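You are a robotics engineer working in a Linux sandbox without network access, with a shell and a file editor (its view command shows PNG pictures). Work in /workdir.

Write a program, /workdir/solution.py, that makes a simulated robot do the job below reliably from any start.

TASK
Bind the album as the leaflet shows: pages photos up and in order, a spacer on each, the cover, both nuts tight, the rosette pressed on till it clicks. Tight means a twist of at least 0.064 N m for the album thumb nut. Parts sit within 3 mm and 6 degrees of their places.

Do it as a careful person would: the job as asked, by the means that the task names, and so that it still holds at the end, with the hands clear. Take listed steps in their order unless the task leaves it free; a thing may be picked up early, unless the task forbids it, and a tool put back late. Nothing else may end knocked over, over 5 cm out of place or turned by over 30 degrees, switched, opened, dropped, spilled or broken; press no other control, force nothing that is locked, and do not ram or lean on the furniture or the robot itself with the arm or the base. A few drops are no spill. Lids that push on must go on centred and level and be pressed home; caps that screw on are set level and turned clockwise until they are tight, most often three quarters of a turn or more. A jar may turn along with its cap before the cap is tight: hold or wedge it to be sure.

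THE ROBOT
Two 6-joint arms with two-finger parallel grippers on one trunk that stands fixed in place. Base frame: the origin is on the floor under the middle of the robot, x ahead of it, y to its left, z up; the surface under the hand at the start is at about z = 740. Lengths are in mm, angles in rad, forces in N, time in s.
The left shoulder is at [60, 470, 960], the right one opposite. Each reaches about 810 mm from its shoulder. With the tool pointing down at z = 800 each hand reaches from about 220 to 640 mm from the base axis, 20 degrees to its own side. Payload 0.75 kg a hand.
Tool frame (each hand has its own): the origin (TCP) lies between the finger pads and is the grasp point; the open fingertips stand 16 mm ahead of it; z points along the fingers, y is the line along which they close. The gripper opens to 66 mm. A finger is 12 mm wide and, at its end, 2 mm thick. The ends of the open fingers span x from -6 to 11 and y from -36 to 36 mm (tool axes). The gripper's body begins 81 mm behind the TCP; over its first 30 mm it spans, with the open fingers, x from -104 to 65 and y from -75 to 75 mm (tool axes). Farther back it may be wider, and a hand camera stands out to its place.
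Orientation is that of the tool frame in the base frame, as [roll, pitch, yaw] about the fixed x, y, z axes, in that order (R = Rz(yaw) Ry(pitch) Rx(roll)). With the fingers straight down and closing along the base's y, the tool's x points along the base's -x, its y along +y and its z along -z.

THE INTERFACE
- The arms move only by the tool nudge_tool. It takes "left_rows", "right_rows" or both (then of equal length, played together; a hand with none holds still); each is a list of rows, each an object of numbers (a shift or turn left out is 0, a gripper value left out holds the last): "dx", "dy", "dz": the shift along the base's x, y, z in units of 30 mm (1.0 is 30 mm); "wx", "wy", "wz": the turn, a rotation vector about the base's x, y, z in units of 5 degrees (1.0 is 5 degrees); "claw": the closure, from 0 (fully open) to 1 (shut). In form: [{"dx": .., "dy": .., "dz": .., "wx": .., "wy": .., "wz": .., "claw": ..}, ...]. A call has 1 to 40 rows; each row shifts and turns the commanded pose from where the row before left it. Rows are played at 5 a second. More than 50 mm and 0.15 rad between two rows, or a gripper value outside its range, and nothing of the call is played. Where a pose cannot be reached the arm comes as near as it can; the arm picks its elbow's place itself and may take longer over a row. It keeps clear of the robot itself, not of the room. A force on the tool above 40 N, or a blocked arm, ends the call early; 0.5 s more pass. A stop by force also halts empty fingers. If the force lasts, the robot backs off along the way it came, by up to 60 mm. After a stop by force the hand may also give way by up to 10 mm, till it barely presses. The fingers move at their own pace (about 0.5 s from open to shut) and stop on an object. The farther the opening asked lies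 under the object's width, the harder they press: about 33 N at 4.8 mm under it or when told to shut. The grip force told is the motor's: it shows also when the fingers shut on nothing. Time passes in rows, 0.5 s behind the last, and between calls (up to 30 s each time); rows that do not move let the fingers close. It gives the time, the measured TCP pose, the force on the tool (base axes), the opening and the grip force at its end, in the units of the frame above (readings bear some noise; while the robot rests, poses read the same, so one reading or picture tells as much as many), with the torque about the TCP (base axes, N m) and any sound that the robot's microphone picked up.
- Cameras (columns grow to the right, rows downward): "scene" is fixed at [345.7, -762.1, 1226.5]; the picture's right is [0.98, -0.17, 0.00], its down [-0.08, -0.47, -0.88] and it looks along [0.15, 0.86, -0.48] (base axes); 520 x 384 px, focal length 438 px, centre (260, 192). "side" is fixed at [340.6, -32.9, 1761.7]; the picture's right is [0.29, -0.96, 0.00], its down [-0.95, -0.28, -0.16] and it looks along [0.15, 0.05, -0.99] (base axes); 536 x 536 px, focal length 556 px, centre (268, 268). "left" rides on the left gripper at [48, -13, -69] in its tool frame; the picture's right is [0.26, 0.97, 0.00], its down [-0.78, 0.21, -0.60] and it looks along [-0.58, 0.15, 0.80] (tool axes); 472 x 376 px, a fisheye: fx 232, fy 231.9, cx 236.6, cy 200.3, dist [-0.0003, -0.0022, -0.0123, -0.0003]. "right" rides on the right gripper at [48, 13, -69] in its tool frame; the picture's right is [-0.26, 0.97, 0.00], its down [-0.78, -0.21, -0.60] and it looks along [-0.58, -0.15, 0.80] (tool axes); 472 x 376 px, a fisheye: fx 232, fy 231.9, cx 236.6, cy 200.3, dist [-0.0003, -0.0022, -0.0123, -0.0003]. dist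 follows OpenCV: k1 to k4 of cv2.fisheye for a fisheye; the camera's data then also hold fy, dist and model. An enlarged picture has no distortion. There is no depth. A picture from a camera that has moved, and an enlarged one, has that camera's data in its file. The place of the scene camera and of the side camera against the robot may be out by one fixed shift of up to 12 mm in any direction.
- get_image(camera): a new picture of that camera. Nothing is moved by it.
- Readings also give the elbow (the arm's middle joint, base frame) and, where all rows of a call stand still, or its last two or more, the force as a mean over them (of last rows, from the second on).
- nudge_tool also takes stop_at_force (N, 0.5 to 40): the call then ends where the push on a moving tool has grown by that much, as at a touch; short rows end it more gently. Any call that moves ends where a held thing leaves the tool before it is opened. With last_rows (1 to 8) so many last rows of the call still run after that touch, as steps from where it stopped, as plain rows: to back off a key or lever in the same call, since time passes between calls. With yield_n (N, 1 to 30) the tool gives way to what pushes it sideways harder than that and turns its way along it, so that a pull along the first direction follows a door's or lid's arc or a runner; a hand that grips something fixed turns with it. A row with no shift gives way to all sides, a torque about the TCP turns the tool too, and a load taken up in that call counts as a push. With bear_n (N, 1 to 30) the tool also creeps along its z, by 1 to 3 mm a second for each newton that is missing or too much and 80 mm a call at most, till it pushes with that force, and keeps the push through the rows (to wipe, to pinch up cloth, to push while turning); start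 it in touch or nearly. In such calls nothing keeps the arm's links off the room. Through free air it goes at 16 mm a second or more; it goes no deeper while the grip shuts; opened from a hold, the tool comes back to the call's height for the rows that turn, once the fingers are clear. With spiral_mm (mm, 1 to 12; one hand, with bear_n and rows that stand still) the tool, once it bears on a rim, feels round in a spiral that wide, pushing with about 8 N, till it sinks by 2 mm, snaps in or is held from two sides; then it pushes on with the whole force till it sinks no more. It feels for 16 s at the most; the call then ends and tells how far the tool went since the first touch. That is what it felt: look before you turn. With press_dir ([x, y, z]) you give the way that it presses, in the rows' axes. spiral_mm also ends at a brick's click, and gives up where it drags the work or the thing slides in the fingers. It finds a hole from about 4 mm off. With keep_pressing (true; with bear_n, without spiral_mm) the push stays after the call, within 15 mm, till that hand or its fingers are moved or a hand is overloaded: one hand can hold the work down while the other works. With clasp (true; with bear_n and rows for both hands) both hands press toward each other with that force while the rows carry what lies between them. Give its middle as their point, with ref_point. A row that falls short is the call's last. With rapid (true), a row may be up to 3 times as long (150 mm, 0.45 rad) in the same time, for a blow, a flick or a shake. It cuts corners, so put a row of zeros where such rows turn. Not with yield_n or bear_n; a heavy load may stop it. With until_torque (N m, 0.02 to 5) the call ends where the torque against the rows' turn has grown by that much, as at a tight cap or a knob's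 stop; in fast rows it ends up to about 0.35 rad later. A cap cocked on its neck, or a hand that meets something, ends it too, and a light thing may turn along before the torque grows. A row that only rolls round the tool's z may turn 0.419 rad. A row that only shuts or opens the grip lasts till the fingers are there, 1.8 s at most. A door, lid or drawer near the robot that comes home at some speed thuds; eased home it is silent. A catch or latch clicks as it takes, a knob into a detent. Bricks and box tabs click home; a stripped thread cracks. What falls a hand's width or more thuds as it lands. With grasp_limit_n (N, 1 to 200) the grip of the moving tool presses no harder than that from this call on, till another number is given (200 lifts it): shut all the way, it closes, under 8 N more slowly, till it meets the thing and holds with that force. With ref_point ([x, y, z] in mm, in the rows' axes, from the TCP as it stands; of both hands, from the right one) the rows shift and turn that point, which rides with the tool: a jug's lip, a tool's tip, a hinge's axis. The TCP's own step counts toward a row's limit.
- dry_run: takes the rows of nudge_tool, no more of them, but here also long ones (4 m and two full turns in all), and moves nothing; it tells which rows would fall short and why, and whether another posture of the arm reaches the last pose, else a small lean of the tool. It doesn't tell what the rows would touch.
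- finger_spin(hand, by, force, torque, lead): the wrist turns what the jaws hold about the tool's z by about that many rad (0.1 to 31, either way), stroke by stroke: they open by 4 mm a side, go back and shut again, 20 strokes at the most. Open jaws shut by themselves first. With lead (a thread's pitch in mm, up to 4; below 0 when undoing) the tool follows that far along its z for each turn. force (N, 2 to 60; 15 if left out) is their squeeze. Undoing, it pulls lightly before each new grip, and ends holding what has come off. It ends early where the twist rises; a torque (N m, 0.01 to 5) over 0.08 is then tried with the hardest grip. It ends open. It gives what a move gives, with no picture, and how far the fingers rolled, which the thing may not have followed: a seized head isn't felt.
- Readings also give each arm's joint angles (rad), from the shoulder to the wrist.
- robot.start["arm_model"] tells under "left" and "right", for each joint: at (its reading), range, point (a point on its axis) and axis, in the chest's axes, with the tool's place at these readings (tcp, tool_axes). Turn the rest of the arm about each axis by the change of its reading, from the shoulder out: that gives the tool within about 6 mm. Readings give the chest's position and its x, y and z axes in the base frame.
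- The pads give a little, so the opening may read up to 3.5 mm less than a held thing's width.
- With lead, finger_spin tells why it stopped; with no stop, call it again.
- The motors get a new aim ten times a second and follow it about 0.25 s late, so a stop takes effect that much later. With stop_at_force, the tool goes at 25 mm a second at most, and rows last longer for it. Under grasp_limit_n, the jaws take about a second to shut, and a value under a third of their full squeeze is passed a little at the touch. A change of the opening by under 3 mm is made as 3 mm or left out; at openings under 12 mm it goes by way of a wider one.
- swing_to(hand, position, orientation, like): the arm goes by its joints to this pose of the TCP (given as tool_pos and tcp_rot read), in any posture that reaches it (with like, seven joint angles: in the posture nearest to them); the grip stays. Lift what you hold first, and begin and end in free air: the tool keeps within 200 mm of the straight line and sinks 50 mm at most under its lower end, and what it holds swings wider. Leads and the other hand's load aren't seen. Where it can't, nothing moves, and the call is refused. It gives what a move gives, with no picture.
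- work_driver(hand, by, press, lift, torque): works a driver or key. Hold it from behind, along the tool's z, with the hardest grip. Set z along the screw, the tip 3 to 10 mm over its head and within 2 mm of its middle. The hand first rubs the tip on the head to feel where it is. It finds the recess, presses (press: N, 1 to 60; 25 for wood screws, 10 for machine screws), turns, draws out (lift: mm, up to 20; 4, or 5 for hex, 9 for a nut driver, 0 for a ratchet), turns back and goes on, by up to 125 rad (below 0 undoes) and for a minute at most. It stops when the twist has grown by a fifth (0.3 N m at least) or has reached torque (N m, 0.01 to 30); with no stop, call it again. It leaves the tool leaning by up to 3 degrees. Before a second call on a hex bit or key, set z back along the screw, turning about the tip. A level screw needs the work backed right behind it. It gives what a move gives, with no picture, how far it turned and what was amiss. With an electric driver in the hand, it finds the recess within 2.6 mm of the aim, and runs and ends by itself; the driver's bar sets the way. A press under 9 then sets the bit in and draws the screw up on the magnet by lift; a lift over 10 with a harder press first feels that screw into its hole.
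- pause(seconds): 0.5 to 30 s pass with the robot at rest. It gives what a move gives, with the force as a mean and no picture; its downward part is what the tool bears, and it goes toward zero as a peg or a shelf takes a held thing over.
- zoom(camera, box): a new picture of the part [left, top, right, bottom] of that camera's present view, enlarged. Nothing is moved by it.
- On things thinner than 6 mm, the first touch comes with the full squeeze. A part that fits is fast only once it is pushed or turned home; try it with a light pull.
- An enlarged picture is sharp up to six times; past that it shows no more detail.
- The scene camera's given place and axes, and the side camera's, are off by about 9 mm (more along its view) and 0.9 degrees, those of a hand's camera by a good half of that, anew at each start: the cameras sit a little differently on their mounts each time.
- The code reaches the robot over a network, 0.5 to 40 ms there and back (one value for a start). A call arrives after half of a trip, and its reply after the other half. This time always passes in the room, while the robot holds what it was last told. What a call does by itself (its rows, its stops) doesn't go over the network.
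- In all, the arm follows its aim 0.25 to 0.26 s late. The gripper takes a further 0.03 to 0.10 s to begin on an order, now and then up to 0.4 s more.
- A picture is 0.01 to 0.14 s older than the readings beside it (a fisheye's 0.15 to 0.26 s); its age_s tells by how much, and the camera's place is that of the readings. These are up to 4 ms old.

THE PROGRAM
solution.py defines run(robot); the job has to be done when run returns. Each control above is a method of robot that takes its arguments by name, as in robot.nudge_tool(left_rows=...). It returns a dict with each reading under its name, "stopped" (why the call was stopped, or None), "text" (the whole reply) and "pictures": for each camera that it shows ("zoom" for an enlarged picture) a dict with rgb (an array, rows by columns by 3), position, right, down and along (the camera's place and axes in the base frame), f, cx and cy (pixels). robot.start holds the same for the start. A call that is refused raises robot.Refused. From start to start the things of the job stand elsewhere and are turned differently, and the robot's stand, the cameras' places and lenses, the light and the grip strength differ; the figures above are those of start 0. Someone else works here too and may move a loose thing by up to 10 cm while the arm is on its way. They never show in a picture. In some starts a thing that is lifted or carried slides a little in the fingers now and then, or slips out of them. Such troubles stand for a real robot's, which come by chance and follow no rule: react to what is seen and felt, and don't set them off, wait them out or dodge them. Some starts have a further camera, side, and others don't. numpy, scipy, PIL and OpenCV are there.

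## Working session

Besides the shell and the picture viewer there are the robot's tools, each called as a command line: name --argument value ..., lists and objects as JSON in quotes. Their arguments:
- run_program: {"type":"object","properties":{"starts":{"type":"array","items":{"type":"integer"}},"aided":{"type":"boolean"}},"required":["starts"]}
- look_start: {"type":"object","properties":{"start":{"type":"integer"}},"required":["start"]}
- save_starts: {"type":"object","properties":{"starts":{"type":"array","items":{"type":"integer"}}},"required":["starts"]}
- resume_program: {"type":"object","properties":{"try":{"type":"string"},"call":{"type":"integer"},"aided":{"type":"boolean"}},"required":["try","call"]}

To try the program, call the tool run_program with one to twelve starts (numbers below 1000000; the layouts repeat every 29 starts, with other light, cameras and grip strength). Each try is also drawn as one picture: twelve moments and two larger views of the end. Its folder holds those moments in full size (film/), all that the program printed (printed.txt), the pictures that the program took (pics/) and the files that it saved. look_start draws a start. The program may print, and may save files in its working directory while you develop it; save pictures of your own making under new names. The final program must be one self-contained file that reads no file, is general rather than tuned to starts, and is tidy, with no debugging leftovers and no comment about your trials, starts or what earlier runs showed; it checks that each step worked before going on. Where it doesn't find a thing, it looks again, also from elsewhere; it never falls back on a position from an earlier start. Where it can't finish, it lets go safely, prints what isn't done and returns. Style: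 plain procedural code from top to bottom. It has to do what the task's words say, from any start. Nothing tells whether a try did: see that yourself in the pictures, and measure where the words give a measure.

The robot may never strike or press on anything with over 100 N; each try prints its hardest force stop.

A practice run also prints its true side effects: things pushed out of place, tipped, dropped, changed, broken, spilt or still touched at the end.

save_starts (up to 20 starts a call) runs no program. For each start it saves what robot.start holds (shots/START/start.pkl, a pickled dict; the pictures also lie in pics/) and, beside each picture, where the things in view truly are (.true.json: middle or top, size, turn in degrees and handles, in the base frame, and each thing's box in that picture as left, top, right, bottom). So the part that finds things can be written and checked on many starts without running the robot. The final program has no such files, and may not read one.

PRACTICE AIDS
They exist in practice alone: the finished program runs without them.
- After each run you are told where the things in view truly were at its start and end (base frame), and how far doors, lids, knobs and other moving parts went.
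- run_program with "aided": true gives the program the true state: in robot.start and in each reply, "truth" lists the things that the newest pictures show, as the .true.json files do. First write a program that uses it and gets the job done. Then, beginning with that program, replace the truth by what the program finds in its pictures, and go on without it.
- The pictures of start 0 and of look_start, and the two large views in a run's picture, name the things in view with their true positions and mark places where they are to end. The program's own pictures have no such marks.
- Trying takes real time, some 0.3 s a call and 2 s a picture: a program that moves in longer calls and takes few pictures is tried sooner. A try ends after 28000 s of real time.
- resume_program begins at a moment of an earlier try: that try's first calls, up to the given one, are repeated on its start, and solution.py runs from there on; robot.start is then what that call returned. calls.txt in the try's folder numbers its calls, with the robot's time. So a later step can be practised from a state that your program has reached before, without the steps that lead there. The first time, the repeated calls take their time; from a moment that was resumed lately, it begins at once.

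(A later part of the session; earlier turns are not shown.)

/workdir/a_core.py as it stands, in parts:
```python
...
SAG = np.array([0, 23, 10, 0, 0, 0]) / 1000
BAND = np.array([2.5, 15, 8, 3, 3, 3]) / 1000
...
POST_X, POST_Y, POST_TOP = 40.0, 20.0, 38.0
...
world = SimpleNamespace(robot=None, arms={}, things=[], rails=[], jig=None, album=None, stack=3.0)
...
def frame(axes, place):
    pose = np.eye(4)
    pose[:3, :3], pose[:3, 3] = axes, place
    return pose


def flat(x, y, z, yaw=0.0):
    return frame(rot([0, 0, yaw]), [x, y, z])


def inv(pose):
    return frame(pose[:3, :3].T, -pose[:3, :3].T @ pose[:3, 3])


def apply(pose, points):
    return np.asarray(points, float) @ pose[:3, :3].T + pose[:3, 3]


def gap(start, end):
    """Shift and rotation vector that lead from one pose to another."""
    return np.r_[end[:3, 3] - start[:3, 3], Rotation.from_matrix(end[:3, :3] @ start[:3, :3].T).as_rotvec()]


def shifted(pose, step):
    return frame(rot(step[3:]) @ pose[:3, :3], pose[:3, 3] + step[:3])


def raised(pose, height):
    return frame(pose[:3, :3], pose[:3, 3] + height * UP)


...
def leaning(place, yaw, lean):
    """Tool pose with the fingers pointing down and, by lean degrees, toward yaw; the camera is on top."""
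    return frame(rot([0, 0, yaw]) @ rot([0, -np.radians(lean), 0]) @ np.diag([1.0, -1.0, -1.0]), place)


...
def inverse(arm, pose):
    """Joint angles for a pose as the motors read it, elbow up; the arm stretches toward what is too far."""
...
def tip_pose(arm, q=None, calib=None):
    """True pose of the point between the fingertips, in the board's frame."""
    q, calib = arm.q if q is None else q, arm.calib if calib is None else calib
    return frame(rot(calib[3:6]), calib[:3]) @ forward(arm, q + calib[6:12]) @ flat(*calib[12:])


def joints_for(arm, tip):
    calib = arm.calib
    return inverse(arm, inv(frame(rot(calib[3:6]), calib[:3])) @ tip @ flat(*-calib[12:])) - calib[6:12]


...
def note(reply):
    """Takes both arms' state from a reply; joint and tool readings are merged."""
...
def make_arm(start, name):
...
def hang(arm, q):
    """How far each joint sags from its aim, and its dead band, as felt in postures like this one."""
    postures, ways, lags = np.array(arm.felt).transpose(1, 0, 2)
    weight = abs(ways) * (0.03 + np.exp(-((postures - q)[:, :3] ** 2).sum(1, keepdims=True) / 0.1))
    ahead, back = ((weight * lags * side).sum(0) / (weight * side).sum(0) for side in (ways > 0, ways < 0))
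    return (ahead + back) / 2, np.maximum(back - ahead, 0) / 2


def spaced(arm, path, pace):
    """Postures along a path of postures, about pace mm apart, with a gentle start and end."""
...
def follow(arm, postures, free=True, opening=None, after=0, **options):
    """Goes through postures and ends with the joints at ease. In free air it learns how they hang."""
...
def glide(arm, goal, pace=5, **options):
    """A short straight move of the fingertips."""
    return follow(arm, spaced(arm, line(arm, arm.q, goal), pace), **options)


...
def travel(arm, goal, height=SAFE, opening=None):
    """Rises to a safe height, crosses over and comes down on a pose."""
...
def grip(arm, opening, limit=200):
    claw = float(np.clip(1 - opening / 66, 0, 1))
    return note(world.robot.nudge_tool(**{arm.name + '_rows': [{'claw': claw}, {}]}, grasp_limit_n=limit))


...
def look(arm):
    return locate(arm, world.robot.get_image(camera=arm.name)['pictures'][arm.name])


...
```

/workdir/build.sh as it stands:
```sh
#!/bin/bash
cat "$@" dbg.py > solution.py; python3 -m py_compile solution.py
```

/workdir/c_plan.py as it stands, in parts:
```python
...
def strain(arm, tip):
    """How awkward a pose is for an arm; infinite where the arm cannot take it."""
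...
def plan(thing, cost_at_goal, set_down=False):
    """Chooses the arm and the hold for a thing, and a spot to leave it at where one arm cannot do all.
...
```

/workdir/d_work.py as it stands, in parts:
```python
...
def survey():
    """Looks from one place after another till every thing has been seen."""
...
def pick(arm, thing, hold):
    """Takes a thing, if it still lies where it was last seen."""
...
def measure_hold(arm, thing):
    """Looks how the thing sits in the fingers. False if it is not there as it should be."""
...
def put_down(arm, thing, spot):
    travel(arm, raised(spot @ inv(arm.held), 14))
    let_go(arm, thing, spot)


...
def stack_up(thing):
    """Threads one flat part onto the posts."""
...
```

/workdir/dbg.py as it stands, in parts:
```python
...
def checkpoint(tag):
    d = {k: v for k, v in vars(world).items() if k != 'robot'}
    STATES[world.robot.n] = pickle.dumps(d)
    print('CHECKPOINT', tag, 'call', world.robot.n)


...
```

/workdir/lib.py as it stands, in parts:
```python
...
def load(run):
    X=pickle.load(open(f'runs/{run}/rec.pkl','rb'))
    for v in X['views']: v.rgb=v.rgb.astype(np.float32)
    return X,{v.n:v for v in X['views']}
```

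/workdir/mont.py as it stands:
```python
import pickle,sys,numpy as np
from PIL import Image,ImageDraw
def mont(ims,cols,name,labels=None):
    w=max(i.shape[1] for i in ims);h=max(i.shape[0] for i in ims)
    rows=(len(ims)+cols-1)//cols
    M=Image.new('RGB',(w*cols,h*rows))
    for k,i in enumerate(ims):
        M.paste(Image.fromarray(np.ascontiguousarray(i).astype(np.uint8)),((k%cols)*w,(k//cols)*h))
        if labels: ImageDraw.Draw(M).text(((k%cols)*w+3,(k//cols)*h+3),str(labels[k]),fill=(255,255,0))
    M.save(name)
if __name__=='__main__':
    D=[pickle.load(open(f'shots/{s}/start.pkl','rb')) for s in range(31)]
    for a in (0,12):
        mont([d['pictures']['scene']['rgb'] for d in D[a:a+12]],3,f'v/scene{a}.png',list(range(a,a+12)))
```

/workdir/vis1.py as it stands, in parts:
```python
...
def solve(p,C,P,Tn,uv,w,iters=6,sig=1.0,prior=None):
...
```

resume_program --try "022_start5" --call 262 --aided true

```text
start 5: the program ran to its end; ended at 857 s after 104 calls; force stops 0; side effects: alb back is still touched; alb green does not stay where it was left; alb cover does not stay where it was left; alb blue does not stay where it was left; alb back does not stay where it was left; alb pink does not stay where it was left; picture: runs/023_start5/film.png
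truly, at the start (base frame, mm): red album page middle [685.0, 245.0, 755.0], turned -90.0 degrees; spacer strip middle [530.0, -150.0, 754.0], turned -90.0 degrees; cream album page middle [530.0, 155.0, 755.0], turned -90.0 degrees; spacer strip middle [530.0, -198.0, 754.0], turned -90.0 degrees; green album page middle [530.0, 335.0, 755.0], turned -90.0 degrees; spacer strip middle [530.0, -246.0, 754.0], turned -90.0 degrees; pink album page middle [685.0, 155.0, 755.0], turned -90.0 degrees; spacer strip middle [530.0, -294.0, 754.0], turned -90.0 degrees; blue album page middle [530.0, 245.0, 755.0], turned -90.0 degrees; spacer strip middle [530.0, -342.0, 754.0], turned -90.0 degrees; album front cover middle [685.0, -155.0, 757.0], turned -90.0 degrees; album thumb nut middle [499.0, -111.0, 752.0], turned -113.0 degrees; album thumb nut middle [388.0, -344.0, 746.0], turned -33.0 degrees; red rosette middle [659.0, -328.0, 752.0], turned -145.0 degrees; album back cover middle [555.0, 0.0, 765.0], turned -90.0 degrees; brown project board middle [610.0, 0.0, 746.0], turned -90.0 degrees
truly, at the end (base frame, mm): red album page middle [553.0, 2.0, 752.0], turned -90.0 degrees; cream album page middle [554.0, 3.0, 757.0], turned -90.0 degrees; green album page middle [554.0, 3.0, 761.0], turned -90.0 degrees; pink album page middle [554.0, 3.0, 766.0], turned -90.0 degrees; blue album page middle [554.0, 2.0, 771.0], turned -90.0 degrees; album front cover middle [554.0, 2.0, 778.0], turned -90.0 degrees; album thumb nut middle [498.0, -109.0, 752.0], turned -113.0 degrees; album thumb nut middle [778.0, -14.0, 747.0], turned -45.0 degrees; red rosette middle [659.0, -326.0, 752.0], turned -145.0 degrees; brown project board middle [609.0, 2.0, 746.0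], turned -90.0 degrees; album back cover middle [553.0, 2.0, 765.0], turned -90.0 degrees; photo album leaflet middle [885.0, 3.0, 873.0], turned -89.0 degrees
 ([556.0, 2.0, 765.0], -90.0, 1)]
7 [  2.   2.  14.   9. -15.  -0.] [  1.  -4.  -4. -10.   6.  -3.] 0.0 5.5 0.04 [([556.0, 1.0, 778.0], -90.0, 0), ([556.0, 1.0, 765.0], -90.0, 0)]
8 [  3.   3.  16.  13. -21.  -1.] [ 0. -2. -1. -4.  2. -0.] 0.0 5.7 0.01 [([556.0, 1.0, 778.0], -90.0, 0), ([556.0, 1.0, 765.0], -90.0, 0)]
9 [  3.   3.  14.  14. -20.   4.] [ 1. -2. -1. -4.  4. -1.] 0.0 5.8 0.0 [([557.0, 2.0, 778.0], -90.0, 1), ([556.0, 2.0, 765.0], -90.0, 1)]
10 [  1.   2.  13.  10. -12.   2.] [ 2. -2. -0. -0.  1. -5.] 0.0 5.7 0.06 [([556.0, 1.0, 778.0], -90.0, 1), ([556.0, 2.0, 765.0], -90.0, 1)]
11 [  2.   2.  13.  11. -15.  -0.] [ 0. -1. -1. -5.  0.  5.] 0.8 0.2 0.04 [([556.0, 2.0, 779.0], -90.0, 2), ([556.0, 2.0, 766.0], -90.0, 2)]
12 [  4.   1.  16.  13. -17.  -4.] [ 1. -2. -1. -4.  5. -5.] 0.0 0.1 -0.03 [([556.0, 2.0, 778.0], -90.0, 1), ([556.0, 2.0, 765.0], -90.0, 1)]
13 [  3.   2.  17.  14. -22.  -1.] [ 1. -3. -1. -6.  3. -6.] 0.4 0.0 -0.01 [([556.0, 2.0, 778.0], -90.0, 1), ([556.0, 2.0, 765.0], -90.0, 1)]
14 [  5.   2.  22.  13. -26.  -1.] [ 1. -3. -5. -4.  3. -4.] 0.0 12.1 0.02 [([556.0, 1.0, 778.0], -90.0, 1), ([556.0, 1.0, 765.0], -90.0, 0)]
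15 [  5.   4.  24.  17. -29.   1.] [ 0. -2. -4. -5.  8. -0.] 0.0 5.6 0.05 [([555.0, 2.0, 778.0], -90.0, 0), ([554.0, 2.0, 765.0], -90.0, 0)]
16 [  3.   2.  17.  13. -23.   0.] [  0.  -3.  -5. -10.   2.   1.] 0.0 6.1 -0.04 [([554.0, 2.0, 778.0], -90.0, 1), ([554.0, 2.0, 765.0], -90.0, 0)]
17 [  4.   2.  19.   7. -23.  -4.] [ 0. -3. -5. -9.  7. -1.] 0.0 5.4 -0.04 [([554.0, 2.0, 778.0], -90.0, 1), ([554.0, 2.0, 765.0], -90.0, 0)]
18 [  4.   3.  17.  15. -22.  -2.] [ 1. -3. -4. -7.  9. -5.] 0.8 0.1 0.03 [([555.0, 1.0, 778.0], -90.0, 0), ([554.0, 2.0, 765.0], -90.0, 0)]
19 [  3.   2.  15.  11. -20.   0.] [ 1. -3. -3. -8.  3. -4.] 0.0 4.5 0.11 [([555.0, 2.0, 778.0], -90.0, 0), ([554.0, 2.0, 765.0], -90.0, 0)]
20 [  3.   2.  18.  12. -17.  -2.] [ 1. -3. -0. -5.  5. -5.] 0.4 0.1 -0.03 [([555.0, 1.0, 778.0], -90.0, 0), ([555.0, 2.0, 765.0], -90.0, 0)]
21 [  3.   2.  16.  14. -17.  -3.] [  1.  -4.  -4. -10.   9.  -6.] 0.0 0.1 -0.02 [([555.0, 1.0, 778.0], -90.0, 0), ([555.0, 2.0, 765.0], -90.0, 0)]
22 [  2.   2.  16.  11. -15.   2.] [ 1. -3. -4. -5.  7. -4.] 0.0 5.7 0.06 [([554.0, 2.0, 778.0], -90.0, 1), ([554.0, 2.0, 765.0], -90.0, 0)]
23 [  3.   2.  16.   9. -17.  -3.] [ 1. -3. -4. -9.  3. -4.] 0.0 5.7 -0.03 [([554.0, 3.0, 778.0], -90.0, 0), ([554.0, 2.0, 765.0], -90.0, 0)]
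CHECKPOINT strokes call 366
calls 366 real 860
```

```bash
cd /workdir; head -16 runs/023_start5/printed.txt | cut -c1-260; python3 jj.py 023_start5 263 274 262 022_start5
```

```text
[-14.76  21.2   35.37] [-15.4   19.51  38.  ] [39. 24.]
turned [([595.0, 19.0, 788.0], -10.0, 0), ([555.0, -1.0, 779.0], -89.0, 3), ([555.0, 0.0, 765.0], -90.0, 0)] [-0.1, 0.13, -0.06]
open [([595.0, 20.0, 788.0], -10.0, 0), ([555.0, -1.0, 779.0], -89.0, 2), ([555.0, 0.0, 765.0], -90.0, 0)]
0 [ 1. -0.  4. -3. -2. -1.] [ 0. -3. -3. -5.  4.  1.] 0.0 2.2 0.01 [([555.0, 2.0, 778.0], -90.0, 0), ([556.0, 1.0, 765.0], -90.0, 0)]
1 [  3.   1.  12.   8. -15.  -1.] [ 0. -1. -2. -3. -2.  1.] 0.0 25.5 -0.02 [([557.0, 2.0, 779.0], -90.0, 2), ([556.0, 2.0, 766.0], -90.0, 2)]
2 [  3.   1.  14.   8. -21.  -0.] [ 0. -1. -2. -5.  1.  1.] 0.4 0.5 0.0 [([557.0, 2.0, 779.0], -90.0, 3), ([556.0, 2.0, 766.0], -90.0, 3)]
3 [  3.   0.  10.   7. -11.  -2.] [ 1. -4. -5. -9.  2. -2.] 0.0 25.4 -0.04 [([556.0, 1.0, 778.0], -90.0, 0), ([556.0, 1.0, 765.0], -90.0, 0)]
4 [  3.   1.  12.   8. -20.   2.] [ 2. -4. -2. -5.  5. -7.] 0.4 0.1 -0.04 [([556.0, 1.0, 778.0], -90.0, 0), ([555.0, 1.0, 765.0], -90.0, 0)]
5 [  3.   2.  14.   8. -18.   1.] [ 2. -2. -1. -1. -0. -4.] 0.0 12.4 0.05 [([556.0, 1.0, 778.0], -90.0, 0), ([556.0, 1.0, 765.0], -90.0, 0)]
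6 [  1.   2.  13.   7. -11.   2.] [-1. -2. -2. -6.  8.  0.] 0.0 5.8 -0.04 [([556.0, 1.0, 778.0], -90.0, 1), ([556.0, 2.0, 765.0], -90.0, 1)]
7 [  2.   2.  14.   9. -15.  -0.] [  1.  -4.  -4. -10.   6.  -3.] 0.0 5.5 0.04 [([556.0, 1.0, 778.0], -90.0, 0), ([556.0, 1.0, 765.0], -90.0, 0)]
8 [  3.   3.  16.  13. -21.  -1.] [ 0. -2. -1. -4.  2. -0.] 0.0 5.7 0.01 [([556.0, 1.0, 778.0], -90.0, 0), ([556.0, 1.0, 765.0], -90.0, 0)]
9 [  3.   3.  14.  14. -20.   4.] [ 1. -2. -1. -4.  4. -1.] 0.0 5.8 0.0 [([557.0, 2.0, 778.0], -90.0, 1), ([556.0, 2.0, 765.0], -90.0, 1)]
10 [  1.   2.  13.  10. -12.   2.] [ 2. -2. -0. -0.  1. -5.] 0.0 5.7 0.06 [([556.0, 1.0, 778.0], -90.0, 1), ([556.0, 2.0, 765.0], -90.0, 1)]
11 [  2.   2.  13.  11. -15.  -0.] [ 0. -1. -1. -5.  0.  5.] 0.8 0.2 0.04 [([556.0, 2.0, 779.0], -90.0, 2), ([556.0, 2.0, 766.0], -90.0, 2)]
12 [  4.   1.  16.  13. -17.  -4.] [ 1. -2. -1. -4.  5. -5.] 0.0 0.1 -0.03 [([556.0, 2.0, 778.0], -90.0, 1), ([556.0, 2.0, 765.0], -90.0, 1)]
[0.82, 1.18, 0.61, -0.39, 0.72, -2.49]
263 r 9 dq [  59.   44.  -85. -287.  109.  464.] lag [1. 8. 8. 2. 6. 0.] comp [ 1. 14. -6. -2.  1.  0.] [0.3, 1.1, -0.6]
264 r 2 dq [-2. -0. -0.  4. -2. -5.] lag [-0. 21.  1.  4.  6. -5.] comp [0. 0. 0. 0. 0. 0.] [6.6, 6.6, 0.1]
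265 r 40 dq [ -58.  -61.  138.  296. -170. 2968.] lag [-5. 27.  1.  5. -3. 69.] comp [  1.   1.  -4.  -8.   5. -78.] [0.5, 0.1, 0.3]
266 r 40 dq [-129.   74. -108.  660.  149. 1828.] lag [ -4.  24. -17.  -1.  32. -16.] comp [  5. -14.  29. -11. -29.  25.] [-13.7, -9.4, 3.8]
267 r 7 dq [-10.  25. -65.  18.  60. -40.] lag [ 1.  8. 10. -9.  6.  7.] comp [-1.  9. -6.  2.  1.  0.] [-12.8, -8.0, 1.5]
269 r 2 dq [ 0.  0. -2. -0.  1. -0.] lag [-0. 17.  2. -7.  8.  7.] comp [0. 0. 0. 0. 0. 0.] [-10.7, -6.9, 1.7]
270 r 12 dq [  95. -137.  300. -417. -349.  679.] lag [ -5.  36.   5.  11.   4. -12.] comp [  1. -14.   6.  -2.  -0.  -0.] [-5.3, -4.8, 0.7]
271 r 2 dq [-1. -0. -0. -1. -0.  0.] lag [ -5.  22.  11.   7.   4. -12.] comp [0. 0. 0. 0. 0. 0.] [-0.8, -1.2, -0.8]
272 r 12 dq [ -94.  139. -330.  415.  361. -676.] lag [-0. 10. 15. -6.  2.  2.] comp [-1.  0. -6.  4.  0. -2.] [4.9, 3.0, 1.4]
273 r 2 dq [-0.  1. -7. -4.  4.  0.] lag [-1. 10.  2. -6.  7.  0.] comp [0. 0. 0. 0. 0. 0.] [-9.0, -6.0, 2.7]
274 r 12 dq [  99. -131.  314. -422. -358.  686.] lag [-2. 36.  5.  3. -2. -5.] comp [  1. -14.   6.  -3.  -0.   0.] [1.0, 0.6, -0.1]
```

```bash
cd /workdir && cat > e2.py <<'E'


def nut(r):
    t = [t for t in r.get('truth', []) if 'nut' in t['name'] and t['centre'][2] > 770]
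    c = [t for t in r.get('truth', []) if 'back cover' in t['name'] or 'front cover' in t['name']]
    return ' '.join('%s %d %d |' % (np.array(t['centre'], int), t['yaw'], t['tilt']) for t in t + c)


def round_grasp(centre, yaw, lean):
    return flat(*centre, yaw) @ leaning([3 * np.sin(np.radians(lean)), 0, 0], 0, lean)


def stroke_yaws(arm, centre, lean):
    """The longest clockwise run of yaws through which a hand can turn round a place."""
    best, run = [], []
    for yaw in np.radians(np.arange(150, -151, -3)):
        run = run + [yaw] if strain(arm, round_grasp(centre, yaw, lean)) < 4.6 else []
        best = max(best, run, key=len)
    return best[max(len(best) - 45, 0) // 2:][:45]


def nut_test():
    for arm in world.arms.values():
        arm.felt = arm.felt[:2] + [f for f in arm.felt[2:]]
    stack_up(world.things[11])
    side = -1
    post = apply(world.album, [side * POST_X, POST_Y, 42])
    for arm in world.arms.values():
        print(arm.name, side, [(lean, len(r) * 3, np.degrees(r[:1]).round().tolist()) for lean in (0, 10, 18, 25, 31, 36, 39, 42, 44) for r in [stroke_yaws(arm, post, lean)]])
    thing = world.things[12]
    def cost(arm, hold):
        r = stroke_yaws(arm, post, hold[0])
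        return 20 / len(r) if len(r) > 3 else np.inf
    for _ in range(4):
        survey()
        arm, hold, thing.pose, spot = plan(thing, cost)
        if not pick(arm, thing, hold):
            continue
        if spot is not None:
            put_down(arm, thing, spot)
            continue
        break
    yaws = stroke_yaws(arm, post, hold[0])
    goal = flat(*post[:2], POST_TOP, yaws[0])
    travel(arm, raised(goal, 14) @ inv(arm.held))
    measure_hold(arm, thing)
    for slack in (0.5, 0.5, 0.6, 0.8):
        glide(arm, raised(goal, 5) @ inv(arm.held), 3)
        miss = gap(goal, tip_pose(arm) @ arm.held)
        print('above', (miss * K).round(1))
        if np.linalg.norm(miss[:2]) < slack:
            break
    world.exp = (arm.name, hold, yaws, goal)
    checkpoint('above')
    r = glide(arm, raised(goal, -4.5) @ inv(arm.held), 3, free=False)
    print('in', (gap(goal, tip_pose(arm) @ arm.held) * K).round(1), nut(r))
    r = follow(arm, spaced(arm, [arm.q] + [joints_for(arm, flat(*post[:2], POST_TOP - 3.5, yaw) @ inv(arm.held)) for yaw in yaws[1:]], 30), free=False)
    print('turned', np.degrees(yaws[0] - yaws[-1]), nut(r), r[arm.name + '_torque'])
    r = grip(arm, 30)
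    print('open', nut(r))
    arm.held = None
    checkpoint('placed')
    strokes()


def strokes(count=6, squeeze=7):
    name, hold, yaws, goal = world.exp
    arm = world.arms[name]
    centre = np.r_[goal[:2, 3], 39]
    lean = max((0, 10, 18, 25, 31, 36, 39, 42, 44), key=lambda lean: len(stroke_yaws(arm, centre, lean)) - lean / 100)
    yaws = stroke_yaws(arm, centre, lean)
    travel(arm, raised(round_grasp(centre, yaws[len(yaws) // 2], lean), 20), opening=40)
    look(arm)
    yaws = stroke_yaws(arm, centre, lean)
    print(lean, np.degrees([yaws[0], yaws[-1]]))
    travel(arm, raised(round_grasp(centre, yaws[0], lean), 20))
    look(arm)
    glide(arm, round_grasp(centre, yaws[0], lean), opening=30)
    for k in range(count):
        t0 = time.time()
        postures = [joints_for(arm, round_grasp(centre, yaw, lean)) for yaw in yaws]
        if k:
            follow(arm, spaced(arm, [arm.q] + postures[::-1], 30))
        e0 = gap(tip_pose(arm, postures[0]), tip_pose(arm))
        r0 = grip(arm, 0, squeeze)
        r = follow(arm, spaced(arm, postures, 30), free=False)
        e1 = gap(tip_pose(arm, postures[-1]), tip_pose(arm))
        print(k, (e0 * K).round(0), (e1 * K).round(0), r[name + '_opening'], r[name + '_grasp_force'], r[name + '_torque'][2], nut(r), round(time.time() - t0))
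        grip(arm, 30)
        if k < 2:
            look(arm)
        checkpoint('stroke')
        if r[name + '_opening'] < 10:
            break


RESUME = ('018_start1', 276, 'nut_test')
E
./build.sh a_core.py b_see.py c_plan.py d_work.py e2.py
```

```text
(no output)
```

resume_program --try "018_start1" --call 276 --aided true

```text
start 1: the program ran to its end; ended at 892 s after 76 calls; force stops 0; side effects: none; picture: runs/024_start1/film.png
truly, at the start (base frame, mm): red album page middle [635.0, 295.0, 755.0], turned -90.0 degrees; spacer strip middle [480.0, -100.0, 754.0], turned -90.0 degrees; cream album page middle [480.0, 205.0, 755.0], turned -90.0 degrees; spacer strip middle [480.0, -148.0, 754.0], turned -90.0 degrees; green album page middle [480.0, 385.0, 755.0], turned -90.0 degrees; spacer strip middle [480.0, -196.0, 754.0], turned -90.0 degrees; pink album page middle [635.0, 205.0, 755.0], turned -90.0 degrees; spacer strip middle [480.0, -244.0, 754.0], turned -90.0 degrees; blue album page middle [480.0, 295.0, 755.0], turned -90.0 degrees; spacer strip middle [480.0, -292.0, 754.0], turned -90.0 degrees; album front cover middle [635.0, -105.0, 757.0], turned -90.0 degrees; album thumb nut middle [445.0, -41.0, 752.0], turned -41.0 degrees; album thumb nut middle [428.0, -348.0, 746.0], turned -21.0 degrees; red rosette middle [690.0, -222.0, 752.0], turned -56.0 degrees; album back cover middle [505.0, 50.0, 765.0], turned -90.0 degrees; brown project board middle [560.0, 50.0, 746.0], turned -90.0 degrees
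truly, at the end (base frame, mm): red album page middle [504.0, 51.0, 751.0], turned -90.0 degrees; cream album page middle [504.0, 51.0, 756.0], turned -90.0 degrees; spacer strip middle [504.0, 71.0, 757.0], turned -90.0 degrees; green album page middle [504.0, 51.0, 761.0], turned -90.0 degrees; spacer strip middle [504.0, 71.0, 762.0], turned -90.0 degrees; pink album page middle [504.0, 51.0, 766.0], turned -90.0 degrees; spacer strip middle [504.0, 71.0, 767.0], turned -90.0 degrees; blue album page middle [504.0, 50.0, 771.0], turned -91.0 degrees; spacer strip middle [504.0, 70.0, 772.0], turned -91.0 degrees; album front cover middle [504.0, 50.0, 778.0], turned -91.0 degrees; album thumb nut middle [464.0, 70.0, 786.0], turned -52.0 degrees; album thumb nut middle [428.0, -348.0, 746.0], turned -21.0 degrees; red rosette middle [690.0, -222.0, 752.0], turned -56.0 degrees; album back cover middle [504.0, 50.0, 765.0], turned -90.0 degrees; brown project board middle [560.0, 50.0, 746.0], turned -90.0 degrees; photo album leaflet middle [842.0, 38.0, 873.0], turned -90.0 degrees
2.1]]
  above [[0.2, -1.8, 2.2], [0.2, -1.6, 2.2]]
  above [[-1.1, -1.5, -0.6], [-1.1, -1.8, -0.1]]
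  above [[-0.8, -1.0, 1.2], [-0.8, -1.3, 1.3]]
  hold 0.95 [ 0.   0.  -0.1 -4.5 -2.1  1.1] 57.3
  in [[-0.8, -0.7, -8.1], [-0.8, -1.2, -8.5]]
  release [ 0.3 -1.3  6.1  7.3 -1.9  3.1]
  posts 0.9 0.82 [[39.6, 19.4], [-40.0, 19.4]]
  seated 1.0 [ 0.7  0.1 -0.2 12.3 14.5  3.1]
CHECKPOINT stack_up front cover call 296
right -1 [(0, 0, []), (10, 0, []), (18, 0, []), (25, 24, [45.0]), (31, 39, [48.0]), (36, 45, [48.0]), (39, 45, [48.0]), (42, 48, [48.0]), (44, 48, [102.0])]
left -1 [(0, 135, [126.0]), (10, 135, [102.0]), (18, 111, [72.0]), (25, 102, [60.0]), (31, 96, [54.0]), (36, 96, [51.0]), (39, 93, [48.0]), (42, 87, [48.0]), (44, 90, [48.0])]
  plan nut 0.7 left (31, 0, 0) -15.0 None
  sight nut 0.93 1.0 [ 0.6 -1.  -1.9  5.8  1.9 -0. ]
  pick nut [ 1.7 -0.7  0.9  3.7  0.4  4.1] [ 1.3 -1.4  1.1  5.4  2.   2.1] 17.6
  hold 0.75 [-0.2  0.2  0.1  0.1 -0.5  0. ] 17.2
above [-1.6  0.6  2.7 -6.4 -0.  -2. ]
above [ -1.5   0.2   3.4 -10.4  -0.8 -11.3]
above [ -1.2   0.    5.2 -18.1  -7.1 -10.4]
above [ -1.9   1.9  -0.5 -11.5  -5.  -15.5]
CHECKPOINT above call 308
in [ 0.6 -0.6  0.7 -7.9 -3.7 -1.6] [464  70 790] 36 1 | [505  50 779] -90 1 | [504  50 766] -90 1 |
turned 92.99999999999999 [464  71 789] -56 0 | [505  50 778] -90 1 | [504  51 765] -90 0 | [-0.17, -0.13, -0.08]
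open [464  71 788] -56 0 | [505  50 778] -90 0 | [504  51 765] -90 0 |
CHECKPOINT placed call 311
0 [126.  -6.]
0 [-0. -0.  4. -8. -6. -6.] [ 1.  1.  4. -2. -7. -2.] 17.2 7.8 -0.05 [464  72 788] -172 1 | [505  51 779] -90 2 | [504  51 766] -90 2 | 61
CHECKPOINT stroke call 321
1 [-2. -0. -1.  1. -3. -1.] [ 1.  2.  2.  0. -3.  2.] 17.2 4.7 0.01 [459  73 792] 73 9 | [500  53 789] -90 9 | [501  52 776] -90 9 | 72
CHECKPOINT stroke call 328
2 [-2.  0. -0.  2.  1. -8.] [-0.  1.  4. -0.  2.  0.] 17.2 7.6 0.02 [459  72 793] -50 8 | [500  51 790] -90 8 | [501  51 777] -90 8 | 68
CHECKPOINT stroke call 334
3 [-3. -1. -0. -1.  2. -4.] [ 1.  2.  2.  1. -3. -1.] 17.2 4.9 -0.02 [459  72 790] -169 8 | [500  52 787] -90 8 | [502  51 774] -90 8 | 67
CHECKPOINT stroke call 340
4 [-3. -1. -1. -2.  3. -5.] [ 0.  1.  4.  3. -1. -3.] 17.2 7.2 0.01 [460  72 792] 69 7 | [500  52 788] -90 7 | [502  51 775] -90 7 | 77
CHECKPOINT stroke call 346
5 [-3. -1. -1. -2.  5. -5.] [ 0.  1.  2.  3. -2. -2.] 17.2 7.2 0.02 [459  72 790] -52 7 | [500  52 787] -90 7 | [502  51 774] -90 7 | 85
CHECKPOINT stroke call 352
calls 352 real 626
```

```bash
cd /workdir && cat runs/024_start1/printed.txt | cut -c1-250 | head -40
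```

```text
  plan front cover 5.6 right (39, -34, 0) 1.0 None
  sight front cover 0.89 1.0 [  0.4   1.4  -0.3  -0.    5.5 -10.3]
  pick front cover [ 1.2  1.1  2.3 -2.9  6.8 -6.1] [ 1.1  1.2  2.3 -3.1  5.6 -8. ] 57.3
  hold 0.99 [ 1.2  0.3  0.1 -5.5  6.8  4.7] 57.3
  above [[0.5, -1.1, 5.7], [0.5, -0.7, 6.1]]
  above [[-0.2, -1.9, 2.9], [-0.2, -1.7, 3.4]]
  above [[-0.5, -1.4, 1.7], [-0.5, -1.5, 2.1]]
  above [[0.2, -1.8, 2.2], [0.2, -1.6, 2.2]]
  above [[-1.1, -1.5, -0.6], [-1.1, -1.8, -0.1]]
  above [[-0.8, -1.0, 1.2], [-0.8, -1.3, 1.3]]
  hold 0.95 [ 0.   0.  -0.1 -4.5 -2.1  1.1] 57.3
  in [[-0.8, -0.7, -8.1], [-0.8, -1.2, -8.5]]
  release [ 0.3 -1.3  6.1  7.3 -1.9  3.1]
  posts 0.9 0.82 [[39.6, 19.4], [-40.0, 19.4]]
  seated 1.0 [ 0.7  0.1 -0.2 12.3 14.5  3.1]
CHECKPOINT stack_up front cover call 296
right -1 [(0, 0, []), (10, 0, []), (18, 0, []), (25, 24, [45.0]), (31, 39, [48.0]), (36, 45, [48.0]), (39, 45, [48.0]), (42, 48, [48.0]), (44, 48, [102.0])]
left -1 [(0, 135, [126.0]), (10, 135, [102.0]), (18, 111, [72.0]), (25, 102, [60.0]), (31, 96, [54.0]), (36, 96, [51.0]), (39, 93, [48.0]), (42, 87, [48.0]), (44, 90, [48.0])]
  plan nut 0.7 left (31, 0, 0) -15.0 None
  sight nut 0.93 1.0 [ 0.6 -1.  -1.9  5.8  1.9 -0. ]
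  pick nut [ 1.7 -0.7  0.9  3.7  0.4  4.1] [ 1.3 -1.4  1.1  5.4  2.   2.1] 17.6
  hold 0.75 [-0.2  0.2  0.1  0.1 -0.5  0. ] 17.2
above [-1.6  0.6  2.7 -6.4 -0.  -2. ]
above [ -1.5   0.2   3.4 -10.4  -0.8 -11.3]
above [ -1.2   0.    5.2 -18.1  -7.1 -10.4]
above [ -1.9   1.9  -0.5 -11.5  -5.  -15.5]
CHECKPOINT above call 308
in [ 0.6 -0.6  0.7 -7.9 -3.7 -1.6] [464  70 790] 36 1 | [505  50 779] -90 1 | [504  50 766] -90 1 |
turned 92.99999999999999 [464  71 789] -56 0 | [505  50 778] -90 1 | [504  51 765] -90 0 | [-0.17, -0.13, -0.08]
open [464  71 788] -56 0 | [505  50 778] -90 0 | [504  51 765] -90 0 |
CHECKPOINT placed call 311
0 [126.  -6.]
0 [-0. -0.  4. -8. -6. -6.] [ 1.  1.  4. -2. -7. -2.] 17.2 7.8 -0.05 [464  72 788] -172 1 | [505  51 779] -90 2 | [504  51 766] -90 2 | 61
CHECKPOINT stroke call 321
1 [-2. -0. -1.  1. -3. -1.] [ 1.  2.  2.  0. -3.  2.] 17.2 4.7 0.01 [459  73 792] 73 9 | [500  53 789] -90 9 | [501  52 776] -90 9 | 72
CHECKPOINT stroke call 328
2 [-2.  0. -0.  2.  1. -8.] [-0.  1.  4. -0.  2.  0.] 17.2 7.6 0.02 [459  72 793] -50 8 | [500  51 790] -90 8 | [501  51 777] -90 8 | 68
CHECKPOINT stroke call 334
3 [-3. -1. -0. -1.  2. -4.] [ 1.  2.  2.  1. -3. -1.] 17.2 4.9 -0.02 [459  72 790] -169 8 | [500  52 787] -90 8 | [502  51 774] -90 8 | 67
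CHECKPOINT stroke call 340
```

```bash
cd /workdir
for s in 1 5; do echo start $s; grep -c "  in \[" runs/021_start$s/printed.txt; grep -c "  above" runs/021_start$s/printed.txt; grep -c CHECKPOINT runs/021_start$s/printed.txt; grep -E "  in \[|  pat|NOLOCK" runs/021_start$s/printed.txt; done
cat > t19.py <<'E'
from lib import *
def moves(run):
    D=pickle.load(open('runs/'+run+'/rec.pkl','rb'));cmd={};out={'left':[],'right':[]}
    for n in('left','right'): world.arms[n]=make_arm(D['start'],n)
    note(D['start']);t0=0
    for i,(k,kw,r) in enumerate(D['rec'],1):
        if k=='swing_to': cmd[kw['hand']]=frame(Rotation.from_euler('xyz',kw['orientation']).as_matrix(),kw['position'])
        if 'left_joint angles' not in r: continue
        q0={n:x.q for n,x in world.arms.items()};note(r)
        for n,arm in world.arms.items():
            rows=kw.get(n+'_rows')
            if rows:
                A=[inverse(arm,cmd[n])]
                for x in rows:
                    cmd[n]=shifted(cmd[n],np.r_[[x.get(c,0)*30 for c in('dx','dy','dz')],[np.radians(x.get(c,0)*5) for c in('wx','wy','wz')]]);A.append(inverse(arm,cmd[n]))
                if len(rows)>3 and len(rows)<40: out[n].append(dict(i=i,q0=q0[n],q=arm.q,A=np.array(A),F=r[n+'_force']))
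    return out
M={r:moves(r) for r in('021_start1','021_start5')}
pickle.dump(M,open('t19.pkl','wb'))
np.set_printoptions(precision=0)
for m in M['021_start5']['left'][:48]:
    A=m['A'];print(m['i'],len(A),'dq',(m['q']-m['q0'])*1e3,'lag',(m['q']-A[-2])*1e3,'comp',(A[-2]-A[-1])*1e3,m['q'][1:3].round(2).tolist())
E
python3 t19.py
```

```text
start 1
8
27
6
  in [[0.1, 0.3, -6.6], [0.1, -0.1, -6.6]]
  pat [  0.8   0.1   1.7 -16.8 -12.1  -6.3]
  in [[0.9, -0.0, -5.7], [0.9, -0.1, -5.5]]
  pat [  1.   -1.7   1.6 -19.4 -19.3 -14. ]
  in [[-0.2, 0.0, -5.8], [-0.2, -0.6, -5.0]]
  pat [  0.7   0.2   2.1 -11.6 -14.2  -5.1]
  in [[1.2, -1.0, -0.7], [1.2, -1.0, -1.1]]
  in [[0.6, -3.1, -0.2], [0.6, -2.0, -0.5]]
  in [[-0.8, 0.4, -3.6], [-0.7, 0.6, -7.1]]
  in [[-0.0, 0.3, -3.5], [-0.0, -0.6, -3.6]]
  in [[0.3, 0.6, -4.2], [0.3, 0.6, -4.2]]
  pat [ -0.2  -0.6   1.1 -18.3 -14.4 -13.8]
  pat [  0.3  -1.    1.1 -14.4 -14.1 -14.1]
  pat [ -0.4  -1.    1.4  -8.7  -8.3 -12.8]
start 5
13
41
12
  in [[0.0, 0.7, -6.3], [0.0, 0.3, -5.5]]
  in [[-0.7, -1.2, -10.8], [-0.7, -0.9, -11.0]]
  in [[0.8, -2.6, -0.4], [0.8, -2.5, -0.1]]
  in [[-0.1, -0.4, -6.3], [-0.1, -0.8, -5.6]]
  NOLOCK right
  in [[-0.7, 1.1, -5.4], [-0.7, 0.9, -7.6]]
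  in [[3.0, -2.9, 1.8], [3.0, -2.4, 1.2]]
  in [[-0.5, -0.8, -5.6], [-0.4, -0.5, -8.4]]
  in [[-0.6, -0.3, -7.2], [-0.6, -0.4, -7.9]]
  in [[-0.9, 0.5, -8.5], [-0.9, 0.6, -8.4]]
  in [[0.2, -0.6, -8.4], [0.3, -0.4, -4.1]]
  in [[0.3, 0.9, -4.2], [0.3, 0.4, -4.1]]
  in [[-0.4, -0.0, -7.9], [-0.4, 0.0, -8.9]]
  in [[-1.1, -1.0, -7.3], [-1.1, -1.1, -7.0]]
18 10 dq [ 1. -3. -1.  1. -2.  5.] lag [-1.  5. 16. -2. -4.  1.] comp [ 3. 15. -8.  3.  3.  3.] [0.36, 1.58]
19 11 dq [-3. -4.  5. -2. -4. -2.] lag [ 1. 31.  4.  2. -2.  5.] comp [ -2. -16.   7.  -3.  -4.  -1.] [0.36, 1.59]
20 10 dq [-0.  7. -3.  7.  8. -8.] lag [-3.  5. 16.  3. -1. -4.] comp [ 1. 13. -6.  2.  1.  2.] [0.36, 1.58]
21 11 dq [ 3. -1.  0. -3. -3.  3.] lag [ 2. 30.  4.  4. -2.  3.] comp [ -2. -13.   6.  -1.  -0.  -3.] [0.36, 1.58]
22 16 dq [-137. -417.  721. -316. -350.  343.] lag [ -3.  -0.   4.   8.  -2. -10.] comp [-2. 14.  6. -2. -1.  3.] [-0.05, 2.31]
24 17 dq [-285.  413. -639.  493.   47. -728.] lag [ 1.  5. 15.  2. -0. -4.] comp [-2. 13. -6. -2. -0.  3.] [0.36, 1.67]
26 19 dq [  80. -339.  561.  419.  164. -185.] lag [-1.  1.  4. -1. -2. -4.] comp [ 0. 16.  6.  4. -1.  6.] [0.02, 2.23]
34 26 dq [  162.   867. -1118.  -364.  -211.    23.] lag [-3.  7. 11.  5.  5. -4.] comp [ 1. 14. -6. -2. -1.  4.] [0.88, 1.11]
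36 26 dq [-392.  -21.  163. -120. -115.  141.] lag [ 0.  7.  5.  4.  6. -7.] comp [-2. 14.  5. -3. -2.  4.] [0.86, 1.27]
38 10 dq [  0.  35.  -2. -34. -33.  40.] lag [-1. 10.  7.  1.  9. -4.] comp [-0. 13. -0. -2. -4.  5.] [0.9, 1.27]
39 8 dq [ -0.  10.  -4.  -0. -15.   3.] lag [ -1.  10.   5.  12.   5. -14.] comp [ 0. 13. -0. -2. -4.  4.] [0.91, 1.26]
41 32 dq [ 499.  146. -467.  -14.  525.  297.] lag [ -3.  12.   2.   8.   9. -10.] comp [ 2. 14. -4. -3. -3.  4.] [1.05, 0.8]
43 8 dq [ 0. 16. -4. -1. -9. 17.] lag [-2. 16. -1.  9.  9. -9.] comp [-0. 12. -0. -4. -5.  6.] [1.07, 0.79]
44 10 dq [ -0.  16.  -3.  -8. -12.  11.] lag [ -2.  10.   1.   9.  11. -12.] comp [-0. 11. -0. -4. -5.  6.] [1.09, 0.79]
46 12 dq [  2.  41.  -6. -15. -30.  28.] lag [ -1.  16.  -2.  13.  12. -13.] comp [-0. 11. -0. -4. -5.  6.] [1.13, 0.78]
48 16 dq [ -48.  -62.  -42.   56.   58. -117.] lag [ -1.  12.   1.  14.  13. -13.] comp [-2. 11. -1. -4. -5.  6.] [1.06, 0.74]
50 32 dq [ -195. -1041.  1480.   500.  -161.  -443.] lag [ 2.  3.  0. -3.  3. -4.] comp [ 0. 16.  4.  4. -1.  5.] [0.02, 2.22]
67 23 dq [  79.  633. -534. -888. -306.  871.] lag [ -3.   7.   7.  13.   1. -17.] comp [ 2. 13. -5. -2. -2.  4.] [0.65, 1.69]
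69 11 dq [  3.  44.  -1. -66. -22.  79.] lag [ -3.   7.   6.  12.   3. -15.] comp [ 2. 12. -0. -4. -2.  7.] [0.69, 1.69]
70 8 dq [ -0.  15.   0. -19.  -7.  20.] lag [ -1.   8.   7.  18.   4. -22.] comp [-0. 12. -0. -5. -2.  8.] [0.71, 1.69]
72 26 dq [ 166.  343. -884.  445.  485. -458.] lag [ -1.  14.   3.   9.  10. -11.] comp [ 1. 11. -0. -5. -6.  6.] [1.05, 0.8]
74 9 dq [ -0.  11.  -2. -17.  -4.  31.] lag [ -2.  12.   1.   6.  11. -11.] comp [-0. 11. -0. -5. -6.  7.] [1.06, 0.8]
75 6 dq [-0.  1. -4.  7.  4. -2.] lag [-2. 11. -1.  2.  7. -6.] comp [ 0. 11. -0.  5. -0. -0.] [1.06, 0.8]
76 13 dq [  1.  17.  -5.  -5. -15.   9.] lag [ -1.   5.  -2.  14.  13. -17.] comp [-0. 11. -0. -5. -6.  7.] [1.08, 0.79]
78 9 dq [  1.  -8.   0.   7.  31. -15.] lag [-2. 46.  3.  2. -1.  2.] comp [  0. -11.   0.   5.   6.  -7.] [1.07, 0.79]
80 8 dq [ -1.  -1.  -2.  -2. -16.   7.] lag [ -2.  48.   0.  11.   5. -11.] comp [ -0. -17.  -0.  -5.  -5.   6.] [1.07, 0.79]
81 6 dq [ 0. -1.  0. -6.  6.  5.] lag [-2. 46.  3.  4. -2.  1.] comp [ -0. -17.   0.  -5.   5.   0.] [1.07, 0.79]
82 6 dq [  0.   0.  -7.   7.   6. -13.] lag [-1. 30. -4.  2.  9. -5.] comp [-0. -0.  0.  5. -0. -6.] [1.07, 0.79]
83 12 dq [  0.  26.  -5.  -6. -15.  15.] lag [ -1.  14.  -3.  12.  11. -15.] comp [-0. 16. -0. -5. -5.  6.] [1.1, 0.78]
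85 11 dq [  0.  36.  -8. -15. -26.  23.] lag [ -1.  14.  -5.  10.  10. -15.] comp [-0. 16. -0. -5. -5.  6.] [1.13, 0.77]
87 16 dq [ -48.  -63.  -36.   58.   43. -133.] lag [ -0.  15.  -1.   8.   7. -11.] comp [-1. 16. -0. -5. -5.  6.] [1.07, 0.74]
89 33 dq [ -202. -1037.  1473.   509.  -155.  -453.] lag [ 3.  8. -1. -1.  2. -6.] comp [-1. 17.  3.  4. -2.  5.] [0.03, 2.22]
110 27 dq [ -289.   428.   -52. -1967.  -557.  1684.] lag [ 3.  5.  5.  6. -6. -7.] comp [-2. 15. -4. -4.  3.  5.] [0.45, 2.16]
112 11 dq [   1.   54.   -1. -113.   18.  113.] lag [  0.   8.   3.  21.  -8. -23.] comp [ 0. 15. -0. -3.  4.  5.] [0.51, 2.16]
113 8 dq [  0.  15.  -1. -43.   6.  47.] lag [  1.   5.   3.  36. -15. -35.] comp [-0. 15. -0. -6.  5.  7.] [0.52, 2.16]
115 35 dq [  546.   510. -1308.  1521.   630. -1269.] lag [ -2.  15. -10.  13.  16. -11.] comp [ 1. 16. -0. -5. -5.  6.] [1.03, 0.85]
117 12 dq [  0.   1.  52. -69. -70.  78.] lag [ -3.  48. -11.  14.   9. -17.] comp [ -0. -16.  -0.  -5.  -5.   6.] [1.03, 0.9]
118 7 dq [  2.  10. -10.   9.  20.  -7.] lag [ -2.  20. -14.   6.   7. -11.] comp [ 1. 16.  0.  5.  5. -0.] [1.04, 0.89]
119 7 dq [-0. -2. -0. -1. -2.  0.] lag [-1. 46. -4. 11.  4. -5.] comp [ -0. -16.   0.  -5.   0.   0.] [1.04, 0.89]
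120 11 dq [  2.  12.  -4. -22. -17.  16.] lag [  0.   4.  -9.   2.   8. -16.] comp [-0. 16. -0. -5. -4.  7.] [1.05, 0.89]
122 9 dq [  1. -21.   5.  28.  27. -19.] lag [-1. 47.  1.  2. -6.  3.] comp [  0. -16.   0.   5.   4.  -7.] [1.03, 0.89]
124 8 dq [  6.  15.  -4. -20.  19.  17.] lag [ -5.  20.  -8.  14.   6. -15.] comp [ 1. 17.  0. -4.  5.  7.] [1.05, 0.89]
125 8 dq [ 3. -1. -8. -2.  1. -0.] lag [ -2.  50. -12.  11.  13.  -5.] comp [  1. -16.  -0.  -5.  -4.   0.] [1.05, 0.88]
126 6 dq [ -1. -20.  53. -18. -51.  26.] lag [  1.  49.  -7.  14.   4. -12.] comp [ -1. -16.   5.  -5.  -4.   7.] [1.03, 0.93]
127 7 dq [-0. -3.  2. -7.  2.  7.] lag [ 1. 48. -2.  9. -1. -6.] comp [ -1. -17.  -0.  -5.   4.   7.] [1.02, 0.93]
128 11 dq [ -1.  22.  -1. -11. -20.  14.] lag [ -2.  14.  -5.  13.   6. -15.] comp [-0. 17. -0. -5. -4.  7.] [1.05, 0.93]
130 10 dq [-10.  20.   1.  24. -32. -17.] lag [-0. 15. -2.  0.  7. -1.] comp [-1. 17.  0.  5. -4. -7.] [1.07, 0.93]
132 16 dq [ -48.  -21. -124.  117.  120. -185.] lag [ -1.  12.  -1.  13.  12. -15.] comp [-1. 17. -4. -5. -4.  7.] [1.04, 0.81]
```

```bash
cd /workdir && cat > t20.py <<'E'
from lib import *
M=pickle.load(open('t19.pkl','rb'))
seqs=[]
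for r in M:
    for n in M[r]:
        S=[]
        for m in M[r][n]:
            A=m['A'];comp=A[-2]-A[-1];way=np.sign(comp)*(abs(comp)>2e-4)
            span=np.maximum(np.ptp(A[3:-1],axis=0),abs(m['q']-m['q0']))
            free=m['F'][2]<2.0
            if free: S.append((m['q'],way,m['q']-A[-2],span,m['i']))
        seqs.append(S)
def old(S,q,way):
    felt=[(np.full(6,9),np.full(6,w),SAG-w*BAND) for w in(1,-1)]+[(s[0],s[1]*(s[3]>0.006),s[2]) for s in S]
    a,b=hang(SimpleNamespace(felt=felt),q);return a-way*b
def gp(sg=4,sl=5,bg=.3,bl=.2,noise=3,L=(.7,.5,.5,1,.7,1),st=2,T=8,thr=0.003):
    L=np.array(L);size=np.array([.4,1.3,1.3,1,1,1])/1000
    def f(S,q,way):
        if not S: return SAG-way*BAND
        Q=np.array([s[0] for s in S]+[q]);W=np.array([s[1] for s in S]+[way]);Y=np.array([s[2] for s in S]);ok=np.array([s[3]>thr for s in S])
        near=np.exp(-(((Q[:,None]-Q)/L)**2).sum(2)/2);t=np.arange(len(Q));rec=np.exp(-abs(t[:,None]-t)/T)
        out=[]
        for j in range(6):
            Kk=size[j]**2*(sg**2+sl**2*near+st**2*rec*near)+BAND[j]**2*np.outer(W[:,j],W[:,j])*(bg**2+bl**2*near)
            u=np.flatnonzero((W[:-1,j]!=0)&ok[:,j])
            out.append(SAG[j]-way[j]*BAND[j]+Kk[-1,u]@np.linalg.solve(Kk[np.ix_(u,u)]+np.eye(len(u))*(noise*size[j])**2,Y[u,j]-SAG[j]+W[u,j]*BAND[j]))
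        return np.array(out)
    return f
def ev(f,name):
    E=[]
    for S in seqs:
        for k in range(4,len(S)):
            q,way,lag,span,i=S[k]
            if q[1]>0.55: E.append(np.where((way!=0)&(span>0.01),lag-f(S[:k],q,way),np.nan))
    print(name,(np.sqrt(np.nanmean(np.array(E)**2,0))*1e3).round(2))
ev(old,'old');ev(gp(),'gp');ev(gp(st=0),'st0');ev(gp(st=4),'st4');ev(gp(sl=8),'sl8');ev(gp(sl=3),'sl3');ev(gp(thr=0),'thr0');ev(gp(thr=0.01),'thr.01');ev(gp(L=(.4,.3,.3,.6,.4,.6)),'short');ev(gp(L=(1.5,.7,.7,1.5,1,1.5)),'long');ev(gp(bg=.5,bl=.3),'b+')
E
python3 t20.py
```

```text
old [1.14 3.26 6.26 4.73 4.07 5.13]
gp [1.15 2.92 6.33 4.44 3.85 5.06]
st0 [1.22 3.18 6.58 4.5  4.02 5.01]
st4 [1.15 2.89 6.29 4.52 3.81 5.2 ]
sl8 [1.2  2.88 6.5  4.48 3.88 5.17]
sl3 [1.13 2.99 6.29 4.45 3.84 5.04]
thr0 [1.17 2.9  6.33 4.43 3.83 5.  ]
thr.01 [1.16 3.05 6.3  4.48 3.81 5.1 ]
short [1.14 3.   6.54 4.51 3.89 5.07]
long [1.17 2.88 6.23 4.46 3.82 5.07]
b+ [1.11 2.92 6.18 4.47 3.88 5.01]
```

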